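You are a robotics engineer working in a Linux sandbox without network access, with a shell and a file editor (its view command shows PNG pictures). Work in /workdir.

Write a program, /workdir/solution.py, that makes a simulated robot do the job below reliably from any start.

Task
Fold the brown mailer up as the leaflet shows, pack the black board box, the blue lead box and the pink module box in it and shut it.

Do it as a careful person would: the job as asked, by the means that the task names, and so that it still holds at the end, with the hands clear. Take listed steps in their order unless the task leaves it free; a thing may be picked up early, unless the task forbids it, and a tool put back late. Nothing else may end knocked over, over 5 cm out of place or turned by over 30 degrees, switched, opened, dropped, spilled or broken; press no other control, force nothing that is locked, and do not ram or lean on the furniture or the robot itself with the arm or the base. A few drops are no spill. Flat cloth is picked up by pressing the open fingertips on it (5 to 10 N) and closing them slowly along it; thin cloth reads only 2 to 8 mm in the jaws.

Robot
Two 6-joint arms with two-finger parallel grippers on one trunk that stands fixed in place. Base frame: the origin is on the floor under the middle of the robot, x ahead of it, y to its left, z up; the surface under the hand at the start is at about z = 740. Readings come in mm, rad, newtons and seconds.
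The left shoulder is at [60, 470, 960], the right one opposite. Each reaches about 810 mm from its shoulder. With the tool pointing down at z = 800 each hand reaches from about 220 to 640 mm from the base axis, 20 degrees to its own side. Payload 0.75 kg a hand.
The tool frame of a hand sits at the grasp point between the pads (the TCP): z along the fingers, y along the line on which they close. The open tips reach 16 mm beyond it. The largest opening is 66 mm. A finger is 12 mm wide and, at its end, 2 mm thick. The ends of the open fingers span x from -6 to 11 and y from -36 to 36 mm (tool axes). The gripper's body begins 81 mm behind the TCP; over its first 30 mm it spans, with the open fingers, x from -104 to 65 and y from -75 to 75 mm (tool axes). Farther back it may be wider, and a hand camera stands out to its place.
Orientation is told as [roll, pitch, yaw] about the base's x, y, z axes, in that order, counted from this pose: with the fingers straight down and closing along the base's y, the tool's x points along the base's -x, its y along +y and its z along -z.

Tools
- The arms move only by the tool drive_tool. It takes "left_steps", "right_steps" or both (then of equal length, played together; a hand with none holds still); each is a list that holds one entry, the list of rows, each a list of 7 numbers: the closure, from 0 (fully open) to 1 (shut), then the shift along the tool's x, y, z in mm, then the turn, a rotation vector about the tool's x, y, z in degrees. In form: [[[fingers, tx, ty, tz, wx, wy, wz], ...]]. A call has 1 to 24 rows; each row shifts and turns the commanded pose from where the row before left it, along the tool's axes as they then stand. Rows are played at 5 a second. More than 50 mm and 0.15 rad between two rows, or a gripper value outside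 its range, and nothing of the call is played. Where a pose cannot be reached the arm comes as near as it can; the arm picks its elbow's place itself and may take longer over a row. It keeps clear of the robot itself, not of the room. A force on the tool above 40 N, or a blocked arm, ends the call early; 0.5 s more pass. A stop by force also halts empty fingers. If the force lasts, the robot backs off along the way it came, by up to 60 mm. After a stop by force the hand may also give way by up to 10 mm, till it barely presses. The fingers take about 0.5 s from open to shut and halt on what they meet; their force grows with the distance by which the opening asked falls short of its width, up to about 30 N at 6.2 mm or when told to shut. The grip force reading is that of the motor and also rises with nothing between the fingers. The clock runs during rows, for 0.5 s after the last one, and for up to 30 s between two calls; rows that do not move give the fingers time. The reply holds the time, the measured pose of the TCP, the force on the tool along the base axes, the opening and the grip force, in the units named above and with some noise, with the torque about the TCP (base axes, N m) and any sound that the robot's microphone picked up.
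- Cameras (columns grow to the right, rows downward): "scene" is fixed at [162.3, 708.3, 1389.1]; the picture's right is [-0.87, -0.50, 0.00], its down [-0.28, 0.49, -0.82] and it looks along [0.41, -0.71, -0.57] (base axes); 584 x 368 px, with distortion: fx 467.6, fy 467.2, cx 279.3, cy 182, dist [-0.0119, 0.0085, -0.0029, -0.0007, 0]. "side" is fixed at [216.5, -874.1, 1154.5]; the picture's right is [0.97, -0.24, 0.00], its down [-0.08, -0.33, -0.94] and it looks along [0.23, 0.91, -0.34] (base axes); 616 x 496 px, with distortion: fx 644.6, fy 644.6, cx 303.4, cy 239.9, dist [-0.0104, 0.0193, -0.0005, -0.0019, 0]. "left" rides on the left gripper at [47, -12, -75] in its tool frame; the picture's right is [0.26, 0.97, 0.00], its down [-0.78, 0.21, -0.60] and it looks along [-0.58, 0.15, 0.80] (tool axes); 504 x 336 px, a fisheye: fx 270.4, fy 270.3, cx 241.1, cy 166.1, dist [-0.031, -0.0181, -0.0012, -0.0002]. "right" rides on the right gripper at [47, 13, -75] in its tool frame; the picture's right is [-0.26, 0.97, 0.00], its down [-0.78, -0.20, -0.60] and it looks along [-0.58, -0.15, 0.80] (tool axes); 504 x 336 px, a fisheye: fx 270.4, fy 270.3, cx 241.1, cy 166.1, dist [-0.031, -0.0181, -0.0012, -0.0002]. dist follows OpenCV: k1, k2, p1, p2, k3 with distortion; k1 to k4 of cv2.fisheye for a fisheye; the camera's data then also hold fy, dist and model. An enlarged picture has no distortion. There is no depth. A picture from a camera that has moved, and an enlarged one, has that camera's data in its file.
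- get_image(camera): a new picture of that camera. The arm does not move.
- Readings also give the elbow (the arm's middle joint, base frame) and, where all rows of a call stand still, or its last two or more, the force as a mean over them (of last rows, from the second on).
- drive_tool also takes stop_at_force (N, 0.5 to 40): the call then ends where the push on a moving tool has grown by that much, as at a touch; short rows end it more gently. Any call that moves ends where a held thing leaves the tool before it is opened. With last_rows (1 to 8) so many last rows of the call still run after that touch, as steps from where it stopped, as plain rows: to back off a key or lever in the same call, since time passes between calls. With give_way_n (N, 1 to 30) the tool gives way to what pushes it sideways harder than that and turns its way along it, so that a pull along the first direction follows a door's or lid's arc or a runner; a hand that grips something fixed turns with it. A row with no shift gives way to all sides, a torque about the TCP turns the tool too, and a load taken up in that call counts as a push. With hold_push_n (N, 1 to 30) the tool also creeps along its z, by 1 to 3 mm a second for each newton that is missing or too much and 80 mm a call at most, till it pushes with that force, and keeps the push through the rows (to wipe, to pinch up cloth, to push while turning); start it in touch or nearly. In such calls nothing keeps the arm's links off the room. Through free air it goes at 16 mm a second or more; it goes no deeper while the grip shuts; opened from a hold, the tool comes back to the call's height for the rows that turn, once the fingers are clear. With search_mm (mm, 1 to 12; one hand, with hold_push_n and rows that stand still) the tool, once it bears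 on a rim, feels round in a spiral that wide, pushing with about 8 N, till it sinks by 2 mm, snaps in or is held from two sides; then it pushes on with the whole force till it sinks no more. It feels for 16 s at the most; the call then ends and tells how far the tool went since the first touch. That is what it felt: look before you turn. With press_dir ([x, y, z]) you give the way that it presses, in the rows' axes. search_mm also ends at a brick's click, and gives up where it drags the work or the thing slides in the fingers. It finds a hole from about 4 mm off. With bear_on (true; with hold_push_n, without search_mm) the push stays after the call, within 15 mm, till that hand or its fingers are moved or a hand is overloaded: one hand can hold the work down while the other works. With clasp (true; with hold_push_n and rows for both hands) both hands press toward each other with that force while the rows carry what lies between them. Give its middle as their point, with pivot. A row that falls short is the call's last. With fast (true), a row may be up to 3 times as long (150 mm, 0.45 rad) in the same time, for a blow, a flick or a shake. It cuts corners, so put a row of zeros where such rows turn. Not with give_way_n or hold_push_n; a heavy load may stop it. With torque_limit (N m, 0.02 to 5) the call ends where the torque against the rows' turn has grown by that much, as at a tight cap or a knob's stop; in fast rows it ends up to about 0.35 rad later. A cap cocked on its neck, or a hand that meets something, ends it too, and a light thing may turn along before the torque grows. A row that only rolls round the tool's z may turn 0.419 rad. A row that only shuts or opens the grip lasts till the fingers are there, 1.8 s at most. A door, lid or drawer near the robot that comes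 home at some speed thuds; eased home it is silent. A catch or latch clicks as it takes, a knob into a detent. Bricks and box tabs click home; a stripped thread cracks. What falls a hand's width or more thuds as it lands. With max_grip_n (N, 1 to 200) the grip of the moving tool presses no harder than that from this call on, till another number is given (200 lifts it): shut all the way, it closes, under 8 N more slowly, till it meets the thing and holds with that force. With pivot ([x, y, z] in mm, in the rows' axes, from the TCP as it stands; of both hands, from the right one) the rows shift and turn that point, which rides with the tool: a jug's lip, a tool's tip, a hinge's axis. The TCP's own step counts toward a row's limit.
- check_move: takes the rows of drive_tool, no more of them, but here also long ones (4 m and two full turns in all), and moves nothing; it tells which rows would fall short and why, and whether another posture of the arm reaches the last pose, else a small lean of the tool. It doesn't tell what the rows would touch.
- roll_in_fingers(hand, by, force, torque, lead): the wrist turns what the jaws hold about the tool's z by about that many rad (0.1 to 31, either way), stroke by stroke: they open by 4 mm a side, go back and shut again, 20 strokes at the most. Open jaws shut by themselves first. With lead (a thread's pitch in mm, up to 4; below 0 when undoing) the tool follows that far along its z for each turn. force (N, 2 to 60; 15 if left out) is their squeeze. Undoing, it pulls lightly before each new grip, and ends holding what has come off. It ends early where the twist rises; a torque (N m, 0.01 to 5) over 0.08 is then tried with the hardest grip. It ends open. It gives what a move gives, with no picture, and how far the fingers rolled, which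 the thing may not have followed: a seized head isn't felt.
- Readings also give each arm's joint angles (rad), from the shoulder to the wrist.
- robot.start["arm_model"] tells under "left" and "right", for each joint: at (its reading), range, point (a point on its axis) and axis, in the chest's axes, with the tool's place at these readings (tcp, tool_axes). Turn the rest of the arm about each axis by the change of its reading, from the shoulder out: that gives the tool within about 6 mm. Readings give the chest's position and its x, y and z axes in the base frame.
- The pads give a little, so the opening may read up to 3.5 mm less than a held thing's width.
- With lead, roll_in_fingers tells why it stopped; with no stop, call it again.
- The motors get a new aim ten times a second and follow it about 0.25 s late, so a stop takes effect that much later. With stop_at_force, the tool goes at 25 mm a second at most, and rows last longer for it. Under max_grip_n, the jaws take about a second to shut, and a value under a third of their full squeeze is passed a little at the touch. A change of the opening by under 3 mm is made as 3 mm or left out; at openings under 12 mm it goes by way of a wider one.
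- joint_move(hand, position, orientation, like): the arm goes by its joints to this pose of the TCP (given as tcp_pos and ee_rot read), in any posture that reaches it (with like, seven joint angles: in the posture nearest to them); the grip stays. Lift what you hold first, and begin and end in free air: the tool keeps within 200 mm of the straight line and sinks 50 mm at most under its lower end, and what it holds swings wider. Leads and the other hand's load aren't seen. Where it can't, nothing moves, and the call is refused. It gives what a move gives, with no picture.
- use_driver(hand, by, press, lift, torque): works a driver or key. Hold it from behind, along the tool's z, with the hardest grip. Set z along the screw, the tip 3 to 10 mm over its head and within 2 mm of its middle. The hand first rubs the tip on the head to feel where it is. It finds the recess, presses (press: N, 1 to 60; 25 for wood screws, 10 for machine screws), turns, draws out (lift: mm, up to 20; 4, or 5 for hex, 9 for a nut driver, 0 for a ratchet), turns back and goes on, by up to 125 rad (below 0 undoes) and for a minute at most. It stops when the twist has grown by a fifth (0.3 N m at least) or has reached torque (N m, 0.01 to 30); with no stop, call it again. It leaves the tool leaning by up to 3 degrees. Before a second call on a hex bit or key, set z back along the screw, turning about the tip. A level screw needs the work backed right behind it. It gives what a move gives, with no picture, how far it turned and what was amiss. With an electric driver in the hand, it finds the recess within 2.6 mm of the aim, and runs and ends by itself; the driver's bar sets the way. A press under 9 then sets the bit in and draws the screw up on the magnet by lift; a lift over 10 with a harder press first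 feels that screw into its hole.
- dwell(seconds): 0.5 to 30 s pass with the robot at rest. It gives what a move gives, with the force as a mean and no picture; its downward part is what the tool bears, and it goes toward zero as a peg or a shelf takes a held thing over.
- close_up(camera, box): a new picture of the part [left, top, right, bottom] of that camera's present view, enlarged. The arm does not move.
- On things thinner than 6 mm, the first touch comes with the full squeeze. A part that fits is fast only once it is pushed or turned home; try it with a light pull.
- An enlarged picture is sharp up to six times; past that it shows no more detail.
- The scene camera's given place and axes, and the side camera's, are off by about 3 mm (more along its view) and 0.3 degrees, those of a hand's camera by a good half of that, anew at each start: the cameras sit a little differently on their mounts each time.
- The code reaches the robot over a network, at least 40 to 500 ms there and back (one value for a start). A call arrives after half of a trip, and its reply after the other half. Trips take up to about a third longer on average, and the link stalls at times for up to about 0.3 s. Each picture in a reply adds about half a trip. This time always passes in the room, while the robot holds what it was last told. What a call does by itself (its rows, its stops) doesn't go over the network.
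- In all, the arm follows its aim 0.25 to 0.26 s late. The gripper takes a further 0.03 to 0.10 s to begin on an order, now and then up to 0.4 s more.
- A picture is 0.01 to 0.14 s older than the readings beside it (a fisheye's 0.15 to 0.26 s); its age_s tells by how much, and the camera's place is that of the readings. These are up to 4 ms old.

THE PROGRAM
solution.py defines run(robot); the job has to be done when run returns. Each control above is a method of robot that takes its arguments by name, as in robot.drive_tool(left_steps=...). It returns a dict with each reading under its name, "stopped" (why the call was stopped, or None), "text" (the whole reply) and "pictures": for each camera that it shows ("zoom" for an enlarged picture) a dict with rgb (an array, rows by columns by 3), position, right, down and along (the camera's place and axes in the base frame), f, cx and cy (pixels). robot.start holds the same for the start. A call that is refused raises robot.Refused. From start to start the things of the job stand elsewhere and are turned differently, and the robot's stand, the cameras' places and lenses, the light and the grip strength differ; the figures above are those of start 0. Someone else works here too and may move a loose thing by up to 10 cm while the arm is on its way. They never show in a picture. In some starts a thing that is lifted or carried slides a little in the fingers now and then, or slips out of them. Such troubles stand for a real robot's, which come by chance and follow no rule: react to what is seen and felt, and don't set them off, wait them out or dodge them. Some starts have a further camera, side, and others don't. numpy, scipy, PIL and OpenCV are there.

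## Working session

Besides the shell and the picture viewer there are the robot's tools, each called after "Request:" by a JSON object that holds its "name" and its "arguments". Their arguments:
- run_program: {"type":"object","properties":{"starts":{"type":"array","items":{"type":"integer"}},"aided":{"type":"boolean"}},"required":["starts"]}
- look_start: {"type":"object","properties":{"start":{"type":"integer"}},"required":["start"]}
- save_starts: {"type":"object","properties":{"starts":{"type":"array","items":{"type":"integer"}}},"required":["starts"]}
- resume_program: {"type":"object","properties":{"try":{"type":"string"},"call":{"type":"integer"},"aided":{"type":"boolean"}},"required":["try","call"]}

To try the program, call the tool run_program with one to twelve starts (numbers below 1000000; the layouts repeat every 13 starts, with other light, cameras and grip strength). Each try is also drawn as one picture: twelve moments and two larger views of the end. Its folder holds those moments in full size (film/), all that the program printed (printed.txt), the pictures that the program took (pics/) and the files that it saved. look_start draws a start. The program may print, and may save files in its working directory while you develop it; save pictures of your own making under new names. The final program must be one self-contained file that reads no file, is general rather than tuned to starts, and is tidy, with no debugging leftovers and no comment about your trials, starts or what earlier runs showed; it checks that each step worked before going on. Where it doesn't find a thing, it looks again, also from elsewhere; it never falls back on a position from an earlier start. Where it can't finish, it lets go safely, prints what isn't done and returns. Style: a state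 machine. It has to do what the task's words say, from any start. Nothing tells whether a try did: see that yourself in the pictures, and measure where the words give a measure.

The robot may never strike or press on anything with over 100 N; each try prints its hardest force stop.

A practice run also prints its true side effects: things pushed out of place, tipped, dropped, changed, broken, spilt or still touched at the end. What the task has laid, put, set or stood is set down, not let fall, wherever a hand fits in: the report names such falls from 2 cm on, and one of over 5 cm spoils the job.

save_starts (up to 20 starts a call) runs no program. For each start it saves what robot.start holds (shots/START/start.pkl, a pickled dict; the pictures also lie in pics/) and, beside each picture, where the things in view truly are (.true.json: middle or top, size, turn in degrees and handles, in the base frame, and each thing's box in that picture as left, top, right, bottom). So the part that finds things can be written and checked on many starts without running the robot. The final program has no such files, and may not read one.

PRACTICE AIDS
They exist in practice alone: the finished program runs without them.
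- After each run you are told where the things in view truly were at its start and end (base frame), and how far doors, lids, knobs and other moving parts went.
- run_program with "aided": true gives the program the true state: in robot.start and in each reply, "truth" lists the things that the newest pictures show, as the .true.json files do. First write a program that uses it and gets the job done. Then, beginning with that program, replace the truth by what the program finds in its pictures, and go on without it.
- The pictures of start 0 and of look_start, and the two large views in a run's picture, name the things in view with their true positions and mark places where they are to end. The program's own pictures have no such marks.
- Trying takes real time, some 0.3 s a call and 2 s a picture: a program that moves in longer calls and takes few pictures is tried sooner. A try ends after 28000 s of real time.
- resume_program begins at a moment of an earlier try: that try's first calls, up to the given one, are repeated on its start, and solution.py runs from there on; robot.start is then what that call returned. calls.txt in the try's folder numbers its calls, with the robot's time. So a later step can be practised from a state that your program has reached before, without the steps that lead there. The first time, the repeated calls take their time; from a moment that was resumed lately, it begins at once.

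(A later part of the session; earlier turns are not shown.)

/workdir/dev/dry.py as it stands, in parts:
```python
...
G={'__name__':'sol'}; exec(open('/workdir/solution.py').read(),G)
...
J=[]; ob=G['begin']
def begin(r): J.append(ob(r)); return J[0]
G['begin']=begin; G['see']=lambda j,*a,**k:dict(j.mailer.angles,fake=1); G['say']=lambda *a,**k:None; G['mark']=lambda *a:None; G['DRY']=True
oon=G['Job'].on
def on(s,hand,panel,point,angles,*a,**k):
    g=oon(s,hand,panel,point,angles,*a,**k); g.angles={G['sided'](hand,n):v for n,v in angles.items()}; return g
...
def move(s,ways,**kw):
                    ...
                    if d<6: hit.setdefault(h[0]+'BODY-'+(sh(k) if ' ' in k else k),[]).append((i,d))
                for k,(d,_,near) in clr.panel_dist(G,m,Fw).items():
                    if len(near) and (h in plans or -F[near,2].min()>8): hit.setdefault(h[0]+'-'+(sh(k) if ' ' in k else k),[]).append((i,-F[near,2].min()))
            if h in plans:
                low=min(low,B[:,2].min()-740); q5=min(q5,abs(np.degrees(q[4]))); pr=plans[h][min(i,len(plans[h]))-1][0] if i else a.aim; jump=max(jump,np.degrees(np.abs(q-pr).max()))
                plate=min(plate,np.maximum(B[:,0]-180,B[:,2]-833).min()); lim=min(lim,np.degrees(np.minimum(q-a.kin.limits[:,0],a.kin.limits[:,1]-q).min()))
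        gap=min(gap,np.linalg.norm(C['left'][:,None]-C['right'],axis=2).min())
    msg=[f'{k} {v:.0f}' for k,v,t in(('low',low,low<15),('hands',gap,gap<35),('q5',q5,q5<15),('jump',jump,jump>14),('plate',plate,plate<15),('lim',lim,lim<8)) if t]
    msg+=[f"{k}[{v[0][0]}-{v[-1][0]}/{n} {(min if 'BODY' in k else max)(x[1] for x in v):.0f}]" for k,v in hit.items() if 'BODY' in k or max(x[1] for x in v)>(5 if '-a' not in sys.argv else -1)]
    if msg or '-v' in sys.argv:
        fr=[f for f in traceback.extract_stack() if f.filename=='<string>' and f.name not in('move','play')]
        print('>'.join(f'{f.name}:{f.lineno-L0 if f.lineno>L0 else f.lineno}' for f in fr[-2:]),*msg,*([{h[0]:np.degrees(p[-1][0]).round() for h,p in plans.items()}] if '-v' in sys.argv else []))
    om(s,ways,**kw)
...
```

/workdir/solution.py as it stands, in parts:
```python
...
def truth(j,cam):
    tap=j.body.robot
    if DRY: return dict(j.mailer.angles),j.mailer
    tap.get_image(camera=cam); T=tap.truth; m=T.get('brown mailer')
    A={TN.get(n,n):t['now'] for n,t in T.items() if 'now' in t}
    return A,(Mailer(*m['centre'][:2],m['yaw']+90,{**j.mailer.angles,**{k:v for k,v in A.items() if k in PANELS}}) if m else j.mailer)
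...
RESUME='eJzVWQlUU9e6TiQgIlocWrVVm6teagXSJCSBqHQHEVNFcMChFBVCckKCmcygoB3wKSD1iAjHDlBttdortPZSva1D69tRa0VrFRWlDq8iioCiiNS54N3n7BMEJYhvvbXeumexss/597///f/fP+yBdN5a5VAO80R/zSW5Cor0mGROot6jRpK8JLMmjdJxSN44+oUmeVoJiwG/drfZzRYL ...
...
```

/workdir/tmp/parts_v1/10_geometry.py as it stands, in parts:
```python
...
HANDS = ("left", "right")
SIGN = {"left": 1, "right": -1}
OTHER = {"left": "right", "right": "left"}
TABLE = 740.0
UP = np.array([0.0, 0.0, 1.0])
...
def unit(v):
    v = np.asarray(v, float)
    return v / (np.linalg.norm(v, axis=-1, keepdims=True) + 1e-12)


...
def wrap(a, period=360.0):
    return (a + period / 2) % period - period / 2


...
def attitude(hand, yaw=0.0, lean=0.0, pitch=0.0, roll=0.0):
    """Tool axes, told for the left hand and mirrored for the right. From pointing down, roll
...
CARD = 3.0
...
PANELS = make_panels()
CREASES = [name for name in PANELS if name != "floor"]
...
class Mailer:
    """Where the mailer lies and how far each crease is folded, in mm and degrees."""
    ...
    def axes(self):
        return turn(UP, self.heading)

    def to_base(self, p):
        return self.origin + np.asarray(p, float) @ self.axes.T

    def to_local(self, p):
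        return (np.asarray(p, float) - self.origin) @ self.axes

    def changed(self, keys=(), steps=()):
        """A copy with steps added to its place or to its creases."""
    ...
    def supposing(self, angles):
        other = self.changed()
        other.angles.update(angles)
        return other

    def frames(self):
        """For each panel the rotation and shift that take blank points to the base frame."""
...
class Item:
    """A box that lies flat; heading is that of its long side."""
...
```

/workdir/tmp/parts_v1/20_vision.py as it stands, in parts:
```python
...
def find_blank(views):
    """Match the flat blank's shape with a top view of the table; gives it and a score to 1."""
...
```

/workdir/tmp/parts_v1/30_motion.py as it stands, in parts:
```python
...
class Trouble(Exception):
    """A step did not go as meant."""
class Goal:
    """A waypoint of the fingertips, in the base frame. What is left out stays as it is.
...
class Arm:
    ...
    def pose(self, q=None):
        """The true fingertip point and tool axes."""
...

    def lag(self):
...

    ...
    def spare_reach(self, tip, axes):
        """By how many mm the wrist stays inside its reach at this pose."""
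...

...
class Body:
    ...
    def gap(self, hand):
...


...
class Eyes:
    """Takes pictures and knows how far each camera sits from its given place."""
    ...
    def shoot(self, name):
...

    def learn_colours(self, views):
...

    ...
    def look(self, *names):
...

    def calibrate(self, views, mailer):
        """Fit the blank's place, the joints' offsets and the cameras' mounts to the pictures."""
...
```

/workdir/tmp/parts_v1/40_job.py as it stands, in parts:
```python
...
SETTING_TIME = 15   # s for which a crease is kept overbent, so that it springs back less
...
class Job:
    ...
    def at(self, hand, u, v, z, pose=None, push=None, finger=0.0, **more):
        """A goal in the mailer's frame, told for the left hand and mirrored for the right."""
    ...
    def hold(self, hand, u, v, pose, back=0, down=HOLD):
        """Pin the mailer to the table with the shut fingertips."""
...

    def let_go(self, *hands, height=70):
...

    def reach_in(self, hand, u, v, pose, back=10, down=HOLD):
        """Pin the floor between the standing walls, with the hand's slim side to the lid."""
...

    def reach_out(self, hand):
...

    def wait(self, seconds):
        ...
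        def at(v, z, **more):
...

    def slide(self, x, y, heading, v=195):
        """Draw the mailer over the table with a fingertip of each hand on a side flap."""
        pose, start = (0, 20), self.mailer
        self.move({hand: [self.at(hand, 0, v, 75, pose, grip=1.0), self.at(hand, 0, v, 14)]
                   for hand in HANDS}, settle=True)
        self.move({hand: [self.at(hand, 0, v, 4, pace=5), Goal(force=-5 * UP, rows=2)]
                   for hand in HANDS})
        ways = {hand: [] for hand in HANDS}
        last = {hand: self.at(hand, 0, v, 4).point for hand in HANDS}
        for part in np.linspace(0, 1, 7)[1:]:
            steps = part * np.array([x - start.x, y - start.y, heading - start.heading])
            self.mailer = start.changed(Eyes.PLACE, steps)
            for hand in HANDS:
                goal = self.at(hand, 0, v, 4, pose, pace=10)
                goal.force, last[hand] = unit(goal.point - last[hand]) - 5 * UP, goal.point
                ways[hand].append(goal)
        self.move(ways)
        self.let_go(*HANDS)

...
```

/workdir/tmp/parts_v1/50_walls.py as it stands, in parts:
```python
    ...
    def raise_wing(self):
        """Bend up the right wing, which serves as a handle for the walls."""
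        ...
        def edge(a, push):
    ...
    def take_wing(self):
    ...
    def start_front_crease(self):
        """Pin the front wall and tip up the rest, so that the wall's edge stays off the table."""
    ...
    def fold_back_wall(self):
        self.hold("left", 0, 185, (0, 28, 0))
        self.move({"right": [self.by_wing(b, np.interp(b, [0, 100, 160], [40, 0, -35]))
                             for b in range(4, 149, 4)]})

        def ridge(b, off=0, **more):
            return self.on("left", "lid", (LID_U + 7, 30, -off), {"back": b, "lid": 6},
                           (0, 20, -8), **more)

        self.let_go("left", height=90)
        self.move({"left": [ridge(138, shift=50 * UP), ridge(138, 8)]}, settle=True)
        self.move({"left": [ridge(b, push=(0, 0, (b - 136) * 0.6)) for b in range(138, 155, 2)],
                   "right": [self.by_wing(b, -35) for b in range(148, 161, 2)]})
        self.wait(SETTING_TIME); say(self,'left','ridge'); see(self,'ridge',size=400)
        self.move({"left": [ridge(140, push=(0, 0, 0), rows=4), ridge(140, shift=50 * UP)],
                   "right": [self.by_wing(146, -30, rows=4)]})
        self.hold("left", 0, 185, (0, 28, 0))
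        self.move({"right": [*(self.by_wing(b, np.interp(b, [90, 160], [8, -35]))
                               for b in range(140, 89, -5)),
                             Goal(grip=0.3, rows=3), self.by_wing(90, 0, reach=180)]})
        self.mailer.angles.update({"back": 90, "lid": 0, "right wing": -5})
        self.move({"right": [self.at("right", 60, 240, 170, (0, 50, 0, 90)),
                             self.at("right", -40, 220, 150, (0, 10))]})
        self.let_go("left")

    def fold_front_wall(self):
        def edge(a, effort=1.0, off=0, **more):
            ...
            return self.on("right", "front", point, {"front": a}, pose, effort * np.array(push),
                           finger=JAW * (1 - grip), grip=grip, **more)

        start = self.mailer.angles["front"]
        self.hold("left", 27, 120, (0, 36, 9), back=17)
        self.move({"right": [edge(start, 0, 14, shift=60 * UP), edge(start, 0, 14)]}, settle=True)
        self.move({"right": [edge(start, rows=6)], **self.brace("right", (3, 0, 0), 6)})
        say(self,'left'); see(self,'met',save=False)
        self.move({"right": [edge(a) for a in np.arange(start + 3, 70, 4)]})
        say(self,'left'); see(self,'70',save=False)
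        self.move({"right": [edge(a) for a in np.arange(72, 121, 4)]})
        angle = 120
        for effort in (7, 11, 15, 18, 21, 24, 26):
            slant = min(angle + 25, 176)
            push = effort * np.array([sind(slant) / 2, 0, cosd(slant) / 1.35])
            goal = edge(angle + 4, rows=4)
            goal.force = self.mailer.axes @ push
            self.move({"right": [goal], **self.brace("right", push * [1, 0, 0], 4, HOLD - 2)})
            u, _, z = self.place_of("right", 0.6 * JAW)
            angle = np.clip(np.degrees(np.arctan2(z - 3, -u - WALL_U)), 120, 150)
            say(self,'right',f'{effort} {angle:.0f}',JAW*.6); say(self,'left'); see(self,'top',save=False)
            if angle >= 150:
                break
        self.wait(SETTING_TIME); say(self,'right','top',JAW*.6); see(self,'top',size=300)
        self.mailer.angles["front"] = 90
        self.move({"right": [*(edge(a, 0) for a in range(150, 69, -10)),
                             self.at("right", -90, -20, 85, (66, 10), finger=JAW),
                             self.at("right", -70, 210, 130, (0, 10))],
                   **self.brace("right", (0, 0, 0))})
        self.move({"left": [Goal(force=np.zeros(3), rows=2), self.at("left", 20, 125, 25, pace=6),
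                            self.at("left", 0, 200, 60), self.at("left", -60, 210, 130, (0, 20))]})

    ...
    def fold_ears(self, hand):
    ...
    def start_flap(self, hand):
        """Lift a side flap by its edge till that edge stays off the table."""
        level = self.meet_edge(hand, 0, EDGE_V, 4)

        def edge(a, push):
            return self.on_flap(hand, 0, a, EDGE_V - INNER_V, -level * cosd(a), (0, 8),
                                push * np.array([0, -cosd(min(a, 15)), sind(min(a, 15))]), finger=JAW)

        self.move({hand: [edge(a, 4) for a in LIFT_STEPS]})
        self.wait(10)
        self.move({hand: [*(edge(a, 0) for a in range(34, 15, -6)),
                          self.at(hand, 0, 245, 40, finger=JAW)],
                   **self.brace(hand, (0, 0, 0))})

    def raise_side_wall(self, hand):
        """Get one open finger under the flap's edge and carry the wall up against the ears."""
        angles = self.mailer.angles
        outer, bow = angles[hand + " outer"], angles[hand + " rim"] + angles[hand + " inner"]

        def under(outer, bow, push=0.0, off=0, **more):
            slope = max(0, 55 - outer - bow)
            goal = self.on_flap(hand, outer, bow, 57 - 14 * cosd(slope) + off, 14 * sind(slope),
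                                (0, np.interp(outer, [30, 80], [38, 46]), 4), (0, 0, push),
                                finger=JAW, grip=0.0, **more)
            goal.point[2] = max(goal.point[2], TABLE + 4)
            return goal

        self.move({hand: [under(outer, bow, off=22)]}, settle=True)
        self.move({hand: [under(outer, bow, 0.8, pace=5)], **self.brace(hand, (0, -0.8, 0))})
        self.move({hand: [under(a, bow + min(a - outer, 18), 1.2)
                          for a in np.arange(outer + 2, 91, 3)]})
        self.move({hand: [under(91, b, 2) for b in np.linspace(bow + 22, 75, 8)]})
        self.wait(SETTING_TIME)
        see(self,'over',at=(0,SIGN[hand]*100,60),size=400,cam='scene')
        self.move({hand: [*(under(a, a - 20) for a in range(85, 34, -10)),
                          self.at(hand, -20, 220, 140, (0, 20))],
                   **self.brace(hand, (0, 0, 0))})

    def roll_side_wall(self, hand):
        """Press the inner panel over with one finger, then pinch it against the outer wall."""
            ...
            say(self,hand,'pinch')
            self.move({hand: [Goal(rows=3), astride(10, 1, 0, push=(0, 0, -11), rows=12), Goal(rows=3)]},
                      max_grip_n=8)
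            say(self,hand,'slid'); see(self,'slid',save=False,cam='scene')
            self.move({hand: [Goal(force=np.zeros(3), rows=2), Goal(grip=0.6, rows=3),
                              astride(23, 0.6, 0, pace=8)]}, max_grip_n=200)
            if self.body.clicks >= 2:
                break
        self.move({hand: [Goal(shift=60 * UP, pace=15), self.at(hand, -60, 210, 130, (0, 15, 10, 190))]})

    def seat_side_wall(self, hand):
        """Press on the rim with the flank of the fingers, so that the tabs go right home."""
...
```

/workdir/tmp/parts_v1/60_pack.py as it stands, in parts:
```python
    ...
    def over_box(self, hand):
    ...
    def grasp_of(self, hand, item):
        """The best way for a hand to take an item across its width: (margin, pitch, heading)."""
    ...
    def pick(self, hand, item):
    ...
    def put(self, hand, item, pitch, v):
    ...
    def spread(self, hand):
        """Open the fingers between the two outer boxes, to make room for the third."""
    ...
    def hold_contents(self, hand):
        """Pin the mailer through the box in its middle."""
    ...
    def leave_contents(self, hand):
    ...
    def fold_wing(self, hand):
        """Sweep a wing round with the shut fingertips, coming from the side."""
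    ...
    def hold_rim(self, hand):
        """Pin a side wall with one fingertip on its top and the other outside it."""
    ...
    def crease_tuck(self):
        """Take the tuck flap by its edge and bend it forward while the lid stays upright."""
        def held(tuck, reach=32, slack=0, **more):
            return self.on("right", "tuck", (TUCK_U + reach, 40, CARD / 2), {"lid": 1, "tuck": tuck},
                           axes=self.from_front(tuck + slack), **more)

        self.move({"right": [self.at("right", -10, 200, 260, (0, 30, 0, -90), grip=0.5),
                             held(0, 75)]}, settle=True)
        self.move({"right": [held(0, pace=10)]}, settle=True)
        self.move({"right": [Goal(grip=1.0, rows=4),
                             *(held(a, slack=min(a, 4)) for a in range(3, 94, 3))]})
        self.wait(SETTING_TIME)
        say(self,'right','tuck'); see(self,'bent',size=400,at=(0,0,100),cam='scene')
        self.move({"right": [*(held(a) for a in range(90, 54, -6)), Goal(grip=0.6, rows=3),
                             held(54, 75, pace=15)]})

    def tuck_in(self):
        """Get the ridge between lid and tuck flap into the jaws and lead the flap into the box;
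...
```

```bash
cd /workdir && python3 - <<'E'
import re
p='parts/40_job.py'; s=open(p).read()
i=s.index('    def slide(')
s=s[:i]+'''    # ------------------------------------------------------------ looking

    def viewpoint(self, hand, tip, target):
        """A goal from which the hand's camera sees the target just beyond the fingertips."""
        way = target - tip - 91 * UP
        yaw = SIGN[hand] * np.degrees(np.arctan2(way[1], way[0])) - 13
        pitch = np.degrees(np.arctan2(np.hypot(*way[:2]) + 47, -way[2])) - 40
        return Goal(tip, attitude(hand, yaw, 0, pitch), grip=1.0, force=np.zeros(3))

    def look_at_mailer(self, hands=HANDS, side=0, height=30, place=(-75, 175, 165)):
        """Pictures from these hands and from the fixed cameras, aimed at a part of the mailer."""
        target = self.mailer.to_base([20, side, height])
        tips = {hand: self.at(hand, *place).point for hand in hands}
        self.move({hand: [self.viewpoint(hand, tip, target), Goal(rows=2)]
                   for hand, tip in tips.items()})
        return self.eyes.look(*hands, *self.eyes.fixed)

    def inspect(self, creases=(), hands=HANDS, **aim):
        """Measure where the mailer lies and how far these creases are folded."""
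        self.mailer = track(self.look_at_mailer(hands, **aim), self.mailer, creases)

    def survey(self):
        """Find the blank, and learn from it where the hands and cameras truly are."""
        views = [self.eyes.shoot(name) for name in self.eyes.nudges]
        self.eyes.learn_colours(views)
        blank, score = find_blank(views)
        x, y = np.clip([blank.x, blank.y], [330, -70], [380, 30])
        views = []
        for dx, dy, z, *pose in ((-30, 150, 160, 30, 30, -15), (0, 140, 120, 0, 20, 0),
                                 (-40, 150, 170, -25, 0, -8), (20, 150, 110, -55, 0, 15),
                                 (50, 190, 140, -85, 0, 0), (-50, 175, 165, -72, 0, 5)):
            self.move({hand: [Goal(np.array([x + dx, y + s * dy, TABLE + z]),
                                   attitude(hand, *pose), grip=1.0), Goal(rows=2)]
                       for hand, s in SIGN.items()})
            views += [self.eyes.shoot(hand) for hand in HANDS]
        views += [self.eyes.shoot(name) for name in self.eyes.fixed]
        self.eyes.learn_colours(views)
        blank, score = find_blank(views)
        self.mailer, agree = self.eyes.calibrate(views, blank)
        note(self, 'survey', score, agree, [np.degrees(a.offsets) for a in self.arms.values()], views=views)

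    # ------------------------------------------------------------ sliding

    def press_points(self, start, end):
        """Two flat places of the mailer, far apart, that the hands reach all along a slide."""
        spots = [(0, s * v) for v in (195, 145) for s in (1, -1)]
        if max(start.angles.values()) < 10:
            spots += [(u, s * v) for u, v in ((-80, 70), (85, 70), (170, 60), (240, 45))
                      for s in (1, -1)]

        def fits(hand, spot):
            tips = [mailer.to_base([*spot, CARD]) for mailer in (start, end)]
            return all(tip[0] > 250 and self.arms[hand].spare_reach(
                tip + 70 * UP, attitude(hand, 0, 20)) > 5 for tip in tips)

        def width(pair):
            return min((m.axes[:2, :2] @ np.subtract(*pair))[1] for m in (start, end))

        pairs = [(a, b) for a in spots if fits("left", a) for b in spots if fits("right", b)]
        if not pairs or max(map(width, pairs)) < 130:
            raise Trouble("the mailer lies out of reach")
        return dict(zip(HANDS, max(pairs, key=width)))

    def slide(self, x, y, heading):
        """Draw the mailer toward a place with a fingertip of each hand, by 40 degrees at most."""
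        start = self.mailer
        way = np.array([x - start.x, y - start.y, wrap(heading - start.heading)])
        way[2] = np.clip(way[2], -40, 40)
        stages = [start.changed(Eyes.PLACE, part * way) for part in np.linspace(0, 1, 7)]
        spots = self.press_points(start, stages[-1])

        def over(hand, mailer, z, **more):
            return Goal(mailer.to_base([*spots[hand], z]), attitude(hand, 0, 20), **more)

        def drawing(hand):
            goals = [over(hand, mailer, 4, pace=10) for mailer in stages]
            for before, goal in zip(goals, goals[1:]):
                goal.force = unit(goal.point - before.point) - 5 * UP
            return goals[1:]

        self.move({hand: [over(hand, start, 70, grip=1.0), over(hand, start, 14)]
                   for hand in HANDS}, settle=True)
        self.move({hand: [over(hand, start, 4, pace=5), Goal(force=-5 * UP, rows=2), *drawing(hand)]
                   for hand in HANDS})
        self.mailer = stages[-1]
        self.let_go(*HANDS)
'''
open(p,'w').write(s)

p='parts/50_walls.py'; s=open(p).read()
s=s.replace('''        self.move({"right": [edge(a) for a in np.arange(start + 3, 70, 4)]})
        say(self,'left'); see(self,'70',save=False)
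        self.move({"right": [edge(a) for a in np.arange(72, 121, 4)]})
''','''        self.move({"right": [edge(a) for a in np.arange(start + 3, 121, 4)]})
''')
s=s.replace('''self.mailer.angles.update({"back": 90, "lid": 0, "right wing": -5})''','''self.mailer.angles.update({"back": 90, "lid": 2, "right wing": 2,
                                   "left back ear": -39, "right back ear": -39})''')
s=s.replace('''self.mailer.angles["front"] = 90
''','''self.mailer.angles.update({"front": 92, "left front ear": -39, "right front ear": -39})
''')
s=s.replace('''        self.wait(10)
''','''        self.wait(10)
        self.mailer.angles.update({hand + " rim": 10, hand + " inner": 10})
''')
s=s.replace('''        self.move({hand: [*(under(a, a - 20)''','''        angles.update({hand + " outer": 52, hand + " rim": 25, hand + " inner": 18})
        self.move({hand: [*(under(a, a - 20)''')
s=s.replace('''        self.move({hand: [Goal(shift=60 * UP, pace=15), self.at''','''        angles.update({hand + " outer": 90, hand + " rim": 92, hand + " inner": 87})
        self.move({hand: [Goal(shift=60 * UP, pace=15), self.at''')
open(p,'w').write(s)
p='parts/60_pack.py'; s=open(p).read()
s=s.replace('''        self.move({"right": [*(held(a) for a in range(90, 54, -6))''','''        self.mailer.angles.update({"lid": 3, "tuck": 57})
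        self.move({"right": [*(held(a) for a in range(90, 54, -6))''')
s=s.replace('''        self.wait(SETTING_TIME)
        self.let_go(*HANDS)
''','''        self.wait(SETTING_TIME)
        self.mailer.angles.update({"lid": 90, "tuck": 89})
        self.let_go(*HANDS)
''')
open(p,'w').write(s)
E
cat > dev/harness.py <<'E'


# ======== development harness
import pickle, base64, zlib, copy, os, time, traceback
DRY=False
np.set_printoptions(precision=1, suppress=True, linewidth=170)
def log(*a):
    if not DRY:
        with open('log.txt','a') as f: print(*a,file=f)
class Tap:
    def __init__(s, robot, n=0): s._r=robot; s.n=n; s.start=robot.start; s.Refused=robot.Refused; s.truth={}; s.fresh={}; s.film=0; s.t=0
    def __getattr__(s, k):
        def f(**kw):
            r=getattr(s._r,k)(**kw); s.n+=1; s.t=r.get('time',s.t)
            if r.get('truth'): s.truth={t['name']:t for t in r['truth']}; s.fresh.update(s.truth)
            if k=='drive_tool':
                extra=[l for l in r['text'].split('\n') if l and not l.startswith(('left_','right_','chest','time','left joints','right joints'))]
                if extra: log('   !',s.n,[e[:150] for e in extra])
            return r
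        return f
def short(n): return ''.join(w[0] for w in n.split()).upper() if ' ' in n else n
TN={'brown mailer '+k:v for k,v in {'front wall':'front','back wall':'back','lid':'lid','tuck flap':'tuck'}.items()}
for _s in HANDS:
    for k,v in {'front ear':'front ear','back ear':'back ear','outer wall':'outer','wall top':'rim','inner wall':'inner','lid wing':'wing','wing':'wing'}.items(): TN[f'brown mailer {_s} {k}']=f'{_s} {v}'
CEN={'back':(85.3,0),'lid':(169.5,0),'tuck':(249,0),'front':(-85.3,0)}
for _s,_g in SIGN.items(): CEN.update({f'{_s} {k}':(u,_g*v) for k,(u,v) in {'back ear':(84.5,124.5),'front ear':(-84.5,124.5),'wing':(168,115),'outer':(0,132.3),'rim':(0,164.7),'inner':(0,196.3)}.items()})
def infer(A,T,m):
    C={TN.get(n,n):np.array(t['centre']) for n,t in T.items() if 'now' in t}
    def chain(n): return [] if n=='floor' else [n]+chain(PANELS[n][0])
    miss=sorted({k for n in C if n in CEN for k in chain(n)}-set(A))
    if not miss: return
    def res(x):
        f=Mailer(*m['centre'][:2],m['yaw']+90,{**dict.fromkeys(CREASES,0),**{k:v for k,v in A.items() if k in CEN},**dict(zip(miss,x))},m['centre'][2]-1.5).frames()
        return np.concatenate([f[n][0]@[*CEN[n],1.5]+f[n][1]-c for n,c in C.items() if n in CEN]+[x*.003])
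    A.update(zip(miss,least_squares(res,np.full(len(miss),50.)).x))
def true_state(T):
    m=T.get('brown mailer'); A={TN[n]:t['now'] for n,t in T.items() if 'now' in t and n in TN}
    if m: infer(A,T,m)
    return m,A
def told(m,A): return f"{(*m['centre'],wrap(m['yaw']+90),m['tilt']) if m else None} "+' '.join(f"{short(n)}={a:.0f}" for n,a in sorted(A.items()) if abs(a)>2.5)
def see(j, tag='', at=(0,0,50), size=520, cam='side', save=True):
    tap=j.body.robot
    if DRY or not AIDED or not SEE: return
    if cam not in j.cams: cam='scene'
    c=j.cams[cam]; d=j.mailer.to_base(at)-c['position']; z=d@c['along']
    u=c['cx']+c['f']*(d@c['right'])/z; v=c['cy']+c['f']*(d@c['down'])/z; w=c['f']*size/z/2; H,W=c['shape']; h=w*H/W
    try: p=tap.close_up(camera=cam,box=[int(b) for b in [max(0,u-w),max(0,v-h),min(W,u+w),min(H,v+h)]])['pictures']['zoom']
    except tap.Refused: return
    if save: cv2.imwrite(f's{tap.film:02d}.png',p['rgb'][:,:,::-1]); tap.film+=1
    log('  T',tap.film-1 if save else '',tag,told(*true_state(tap.truth)))
def say(j, hand, tag='', finger=0.):
    a=j.arms[hand]; p,R=a.pose(); M=j.mailer.axes
    log('    ',tag,hand[0],j.mailer.to_local(p+R[:,1]*finger*SIGN[hand]),'lag',a.lag()@M,'F',np.array(j.body.reply[hand+'_ft_force'])@M,'gap',j.body.gap(hand))
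def packed(views): return [dict({k:v for k,v in c.items() if k not in('rgb','colours')},png=cv2.imencode('.png',c['rgb'])[1]) for c in views]
def note(j,tag,*a,views=None,**more):
    log(tag,*a); tap=j.body.robot
    if views and not DRY: pickle.dump(dict(tag=tag,views=packed(views),white=j.eyes.white,truth=dict(tap.fresh),mailer=vars(j.mailer),job=plain(j),**more),open(f'look{tap.n:04d}.pk','wb'))
def plain(o):
    if isinstance(o,(Body,Eyes,Arm,Kinematics,Mailer,Job,Item)): return ('@',type(o).__name__,{k:plain(v) for k,v in vars(o).items() if k not in('robot','move') and not(k=='arms' and not isinstance(o,Body))})
    if isinstance(o,dict): return {k:plain(v) for k,v in o.items() if k not in('pictures','rgb','colours','truth')}
    return o
def revive(o):
    if isinstance(o,tuple) and len(o)==3 and isinstance(o[0],str) and o[0]=='@':
        c=globals()[o[1]]; x=c.__new__(c); vars(x).update(revive(o[2])); return x
    if isinstance(o,dict): return {k:revive(v) for k,v in o.items()}
    return o
def mark(j, tag):
    n=j.body.robot.n
    if not DRY: pickle.dump((n,plain(j)),open(f'mark_{tag}.pk','wb')); log('MARK',tag,n,f't={j.body.robot.t:.0f}')
def begin(robot):
    global AIDED
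    AIDED='truth' in robot.start or bool(RESUME)
    if RESUME:
        n,st=pickle.loads(zlib.decompress(base64.b64decode(RESUME))); old=revive(st); tap=Tap(robot,n)
        j=Job.__new__(Job); vars(j).update(vars(old))
        j.body.robot=j.eyes.robot=tap; j.arms=j.eyes.arms=j.body.arms; j.move=j.body.move; j.body.clicks=0
        return j
    j=Job(Tap(robot)); j.cams={k:dict({a:b for a,b in v.items() if a!='rgb'},shape=v['rgb'].shape[:2]) for k,v in robot.start['pictures'].items()}
    return j
SEE=True; AIDED=True
def true_inspect(j,creases=(),hands=HANDS,**aim):
    tap=j.body.robot; tap.fresh={}
    if DRY: j.eyes.look=lambda *a:[]
    views=j.look_at_mailer(hands,**aim)
    if DRY: return
    m,A=true_state(tap.fresh)
    note(j,'LOOK',tap.n,told(m,A),views=views,creases=list(creases))
    j.mailer=Mailer(*m['centre'][:2],wrap(m['yaw']+90),{**j.mailer.angles,**A}) if m else j.mailer.supposing(A)
def titem(j,name):
    if DRY: return Item(name,*{'black':(491,-435,21),'blue':(567,263,-77),'pink':(446,-354,144)}[name])
    for c in ('scene','side'):
        j.body.robot.get_image(camera=c)
        for n,t in j.body.robot.truth.items():
            if n.startswith(name): return Item(name,*t['centre'][:2],t['yaw'])
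def items(j):
    log('  items',*[f"{n.split()[0]} {j.mailer.to_local(t['centre'])} {wrap(t['yaw']-j.mailer.heading,180):.0f} t{t['tilt']}" for n,t in j.body.robot.fresh.items() if 'mailer' not in n])
E
cat > tmp/e.py <<'E'
Job.inspect=true_inspect
class Stop(Exception): pass
def seq(j):
    L,R='left','right'; A=lambda n:j.mailer.angles[n]
    def need(ok,what):
        if not ok and not DRY: raise Stop(what)
    def centre(x,y):
        for k in range(5):
            if abs(j.mailer.x-x)<9 and abs(j.mailer.y-y)<12 and abs(wrap(j.mailer.heading))<3.5: return
            j.slide(x,y,0); j.inspect()
        need(False,'centre')
    if not DRY: j.survey()
    j.inspect(); items(j); mark(j,'a'); centre(340,-20); items(j); mark(j,'b')
    j.raise_wing(); j.inspect(['right wing']); need(A('right wing')>25,'wing'); mark(j,'c')
    j.hold(L,-74,60,(-20,15,2)); j.take_wing(); say(j,R,'wing'); j.start_front_crease(); j.inspect(['front'],[L]); need(A('front')>10,'fcrease'); mark(j,'d')
    j.fold_back_wall(); j.inspect(['back','lid','front','left back ear','right back ear','right wing']); need(A('back')>83,'back'); mark(j,'e')
    centre(398,-20); mark(j,'g')
    j.fold_front_wall(); j.inspect(['back','front','left front ear','right front ear']); need(A('front')>84,'front'); mark(j,'h')
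    for h in (R,L):
        j.fold_ears(h); j.inspect([h+' front ear',h+' back ear']); need(min(A(h+' front ear'),A(h+' back ear'))>70,'ears'); mark(j,'i'+h[0])
    for h,v in ((R,45),(L,41)):
        C=[h+' outer',h+' rim',h+' inner']; aim=dict(side=SIGN[h]*110,place=(-100,200,140))
        j.reach_in(OTHER[h],-2,v,(0,19,9,190)); j.start_flap(h); j.inspect(C,[h],**aim); need(A(C[1])+A(C[2])>8,'flap'); mark(j,'k'+h[0])
        j.raise_side_wall(h); j.inspect(C,[h],**aim); need(A(C[0])>30,'raise'); mark(j,'l'+h[0])
        j.roll_side_wall(h); j.seat_side_wall(h); log('clicks',j.body.clicks); n=j.body.clicks; j.reach_out(OTHER[h]); j.inspect(C); need(n>=2,'click'); mark(j,'n'+h[0])
    items(j)
    for name,h,v in (('black',R,-40),('blue',L,42),('pink',R,1.5)):
        it=titem(j,name); log(name,it.centre,j.grasp_of(h,it))
        if j.grasp_of(h,it)[0]<-5: continue
        j.move({h:[j.at(h,-50,230,150,(0,0,10,180))]}); j.put(h,it,j.pick(h,it),v)
        if name=='blue': j.spread(h)
        j.move({h:[j.over_box(h)]}); j.inspect(); items(j)
    mark(j,'r'); aim=dict(height=110,place=(-85,190,200))
    for h in (R,L):
        j.hold_contents(OTHER[h]); j.fold_wing(h); j.leave_contents(OTHER[h]); j.inspect([h+' wing','lid'],**aim); need(80<A(h+' wing')<104,'wings')
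    mark(j,'s'); j.hold_rim(L); j.crease_tuck(); j.inspect(['lid','tuck'],[R],**aim); mark(j,'t'); j.tuck_in(); j.inspect(['lid','tuck']); items(j)
    need(A('lid')>87,'lid')
def run(robot):
    j=begin(robot); t=time.time()
    try: seq(j); print('ALL DONE')
    except (Stop,Trouble) as e:
        print('STOP',repr(e),[f.name for f in traceback.extract_tb(e.__traceback__)][2:]); log('STOP',repr(e))
        if DRY: raise
    log('real',time.time()-t)
E
python3 - <<'E'
p='/workdir/dev/dry.py'; s=open(p).read()
s=s.replace("G['see']=lambda j,*a,**k:dict(j.mailer.angles,fake=1); G['say']=lambda *a,**k:None; G['mark']=lambda *a:None; ","")
s=s.replace("def begin(r): J.append(ob(r)); return J[0]","""def begin(r):
    J.append(ob(r))
    if J[0].mailer is None: J[0].mailer=G['Mailer'](*[float(a) for a in (sys.argv[sys.argv.index('-m')+1] if '-m' in sys.argv else '322,14,6').split(',')])
    return J[0]""")
s=s.replace("(max(x[1] for x in v)","(max(x[1] for x in v)").replace(">(5 if '-a' not in sys.argv else -1)]",">(5 if '-a' not in sys.argv else -1) and '-b' not in sys.argv]")
open(p,'w').write(s)
E
python3 dev/mk.py < tmp/e.py && time python3 dev/dry.py -b | cut -c1-200
```

```text
seq:18>fold_front_wall:963 rBODY-lid[0-0/23 4]
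seq:18>fold_front_wall:967 jump 18
reach_in:742>hold:729 lBODY-lid[4-4/5 1]
reach_in:742>hold:731 lBODY-lid[0-4/5 1] lBODY-LFE[2-4/5 6]
fold_ears:999>fold_ear:988 lBODY-lid[0-10/11 1] lBODY-LFE[0-10/11 6]
fold_ears:999>fold_ear:989 lBODY-lid[0-26/27 1] lBODY-LFE[0-26/27 6] rBODY-RW[19-26/27 0] rBODY-lid[21-26/27 4] rBODY-tuck[24-26/27 3]
fold_ears:999>fold_ear:993 lBODY-lid[0-7/11 1] lBODY-LFE[0-7/11 6] rBODY-lid[0-3/11 4] rBODY-tuck[0-1/11 5] rBODY-RW[0-4/11 1]
fold_ears:1000>fold_ear:988 lBODY-lid[0-7/8 1] lBODY-LFE[0-7/8 6]
fold_ears:1000>fold_ear:989 low 13 lBODY-lid[0-26/27 1] lBODY-LFE[0-26/27 6] rBODY-RW[17-26/27 0] rBODY-lid[24-26/27 0]
fold_ears:1000>fold_ear:993 low 13 lBODY-lid[0-7/11 1] lBODY-LFE[0-7/11 6] rBODY-lid[0-0/11 2] rBODY-RW[0-6/11 0]
fold_ears:1002>reach_out:746 lBODY-lid[0-4/55 1] lBODY-LFE[0-1/55 6]
reach_in:742>hold:729 rBODY-lid[4-4/5 1]
reach_in:742>hold:731 rBODY-lid[0-4/5 1]
fold_ears:999>fold_ear:988 rBODY-lid[0-10/11 1]
fold_ears:999>fold_ear:989 rBODY-lid[0-26/27 1] lBODY-LW[19-26/27 0] lBODY-lid[21-26/27 4] lBODY-tuck[24-26/27 3]
fold_ears:999>fold_ear:993 lBODY-lid[0-3/11 4] lBODY-tuck[0-1/11 5] lBODY-LW[0-4/11 0] rBODY-lid[0-7/11 1]
fold_ears:1000>fold_ear:988 rBODY-lid[0-7/8 1]
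fold_ears:1000>fold_ear:989 low 13 rBODY-lid[0-26/27 1] lBODY-LW[17-26/27 0] lBODY-lid[24-26/27 0]
fold_ears:1000>fold_ear:993 low 13 lBODY-lid[0-0/11 2] lBODY-LW[0-6/11 0] rBODY-lid[0-7/11 1]
fold_ears:1002>reach_out:746 rBODY-lid[0-4/55 1]
reach_in:742>hold:729 lBODY-lid[4-4/5 1]
reach_in:742>hold:731 lBODY-lid[0-4/5 1]
start_flap:1011>meet_edge:768 lBODY-lid[0-9/10 1]
seq:23>start_flap:1017 lBODY-lid[0-33/34 1]
seq:23>start_flap:1020 lBODY-lid[0-5/6 1]
seq:24>raise_side_wall:1037 lBODY-lid[0-10/11 1]
seq:24>raise_side_wall:1038 lBODY-lid[0-4/5 1]
seq:24>raise_side_wall:1039 lBODY-lid[0-29/30 1]
seq:24>raise_side_wall:1041 hands 24 lBODY-lid[0-7/8 1] rBODY-tuck[5-7/8 3] rBODY-RW[6-7/8 2]
seq:24>raise_side_wall:1045 hands 34 lBODY-lid[0-9/10 1]
seq:25>roll_side_wall:1064 lBODY-lid[20-22/23 1]
seq:25>roll_side_wall:1066 lBODY-lid[0-21/22 1]
seq:25>roll_side_wall:1068 hands 23 rBODY-RI[5-9/10 0]
seq:25>roll_side_wall:1074 hands 19 rBODY-RI[0-9/10 3]
seq:25>roll_side_wall:1077 hands 34 rBODY-RI[0-17/18 0]
seq:25>roll_side_wall:1080 hands 26 rBODY-RI[0-6/7 0]
seq:25>roll_side_wall:1074 hands 19 rBODY-RI[0-9/10 3]
seq:25>roll_side_wall:1077 hands 34 rBODY-RI[0-17/18 0]
seq:25>roll_side_wall:1080 hands 26 rBODY-RI[0-6/7 0]
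seq:25>roll_side_wall:1074 hands 19 rBODY-RI[0-9/10 3]
seq:25>roll_side_wall:1077 hands 34 rBODY-RI[0-17/18 0]
seq:25>roll_side_wall:1080 hands 26 rBODY-RI[0-6/7 0]
seq:25>roll_side_wall:1085 hands 27
seq:25>reach_out:746 lBODY-lid[0-4/54 1]
reach_in:742>hold:729 rBODY-lid[4-4/5 1]
reach_in:742>hold:731 rBODY-lid[0-4/5 1]
start_flap:1011>meet_edge:768 rBODY-lid[0-9/10 1]
seq:23>start_flap:1017 rBODY-lid[0-33/34 1]
seq:23>start_flap:1020 rBODY-lid[0-5/6 1]
seq:24>raise_side_wall:1037 rBODY-lid[0-10/11 1]
seq:24>raise_side_wall:1038 rBODY-lid[0-4/5 1]
seq:24>raise_side_wall:1039 rBODY-lid[0-29/30 1]
seq:24>raise_side_wall:1041 hands 22 rBODY-lid[0-7/8 1] lBODY-tuck[5-7/8 3] lBODY-LW[6-7/8 2]
seq:24>raise_side_wall:1045 hands 31 rBODY-lid[0-9/10 1]
seq:25>roll_side_wall:1064 rBODY-lid[20-22/23 1]
seq:25>roll_side_wall:1066 hands 34 rBODY-lid[0-21/22 1]
seq:25>roll_side_wall:1068 hands 21 lBODY-LI[5-9/10 0]
seq:25>roll_side_wall:1074 hands 19 lBODY-LI[0-9/10 3]
seq:25>roll_side_wall:1077 hands 22 lBODY-LI[0-17/18 0]
seq:25>roll_side_wall:1080 hands 21 lBODY-LI[0-6/7 0]
seq:25>roll_side_wall:1074 hands 19 lBODY-LI[0-9/10 3]
seq:25>roll_side_wall:1077 hands 22 lBODY-LI[0-17/18 0]
seq:25>roll_side_wall:1080 hands 21 lBODY-LI[0-6/7 0]
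seq:25>roll_side_wall:1074 hands 19 lBODY-LI[0-9/10 3]
seq:25>roll_side_wall:1077 hands 22 lBODY-LI[0-17/18 0]
seq:25>roll_side_wall:1080 hands 21 lBODY-LI[0-6/7 0]
seq:25>roll_side_wall:1085 hands 26
seq:25>reach_out:746 rBODY-lid[0-4/54 1]
seq:31>spread:1144 lBODY-tuck[1-1/4 3] lBODY-lid[2-3/4 4]
seq:31>spread:1145 lBODY-lid[0-2/3 5]
seq:31>spread:1146 lBODY-lid[0-16/18 3] lBODY-tuck[16-17/18 3]
seq:35>hold_contents:1156 rBODY-RW[0-4/5 5]
seq:35>fold_wing:1173 rBODY-RW[0-13/14 5]
seq:35>fold_wing:1174 rBODY-RW[0-27/28 5]
seq:35>fold_wing:1178 rBODY-RW[0-9/10 5]
seq:35>leave_contents:1159 rBODY-RW[0-2/42 5]
seq:36>tuck_in:1234 jump 14
ALL DONE
dry ok
real	1m15.139s
user	0m54.921s
sys	0m5.905s
```

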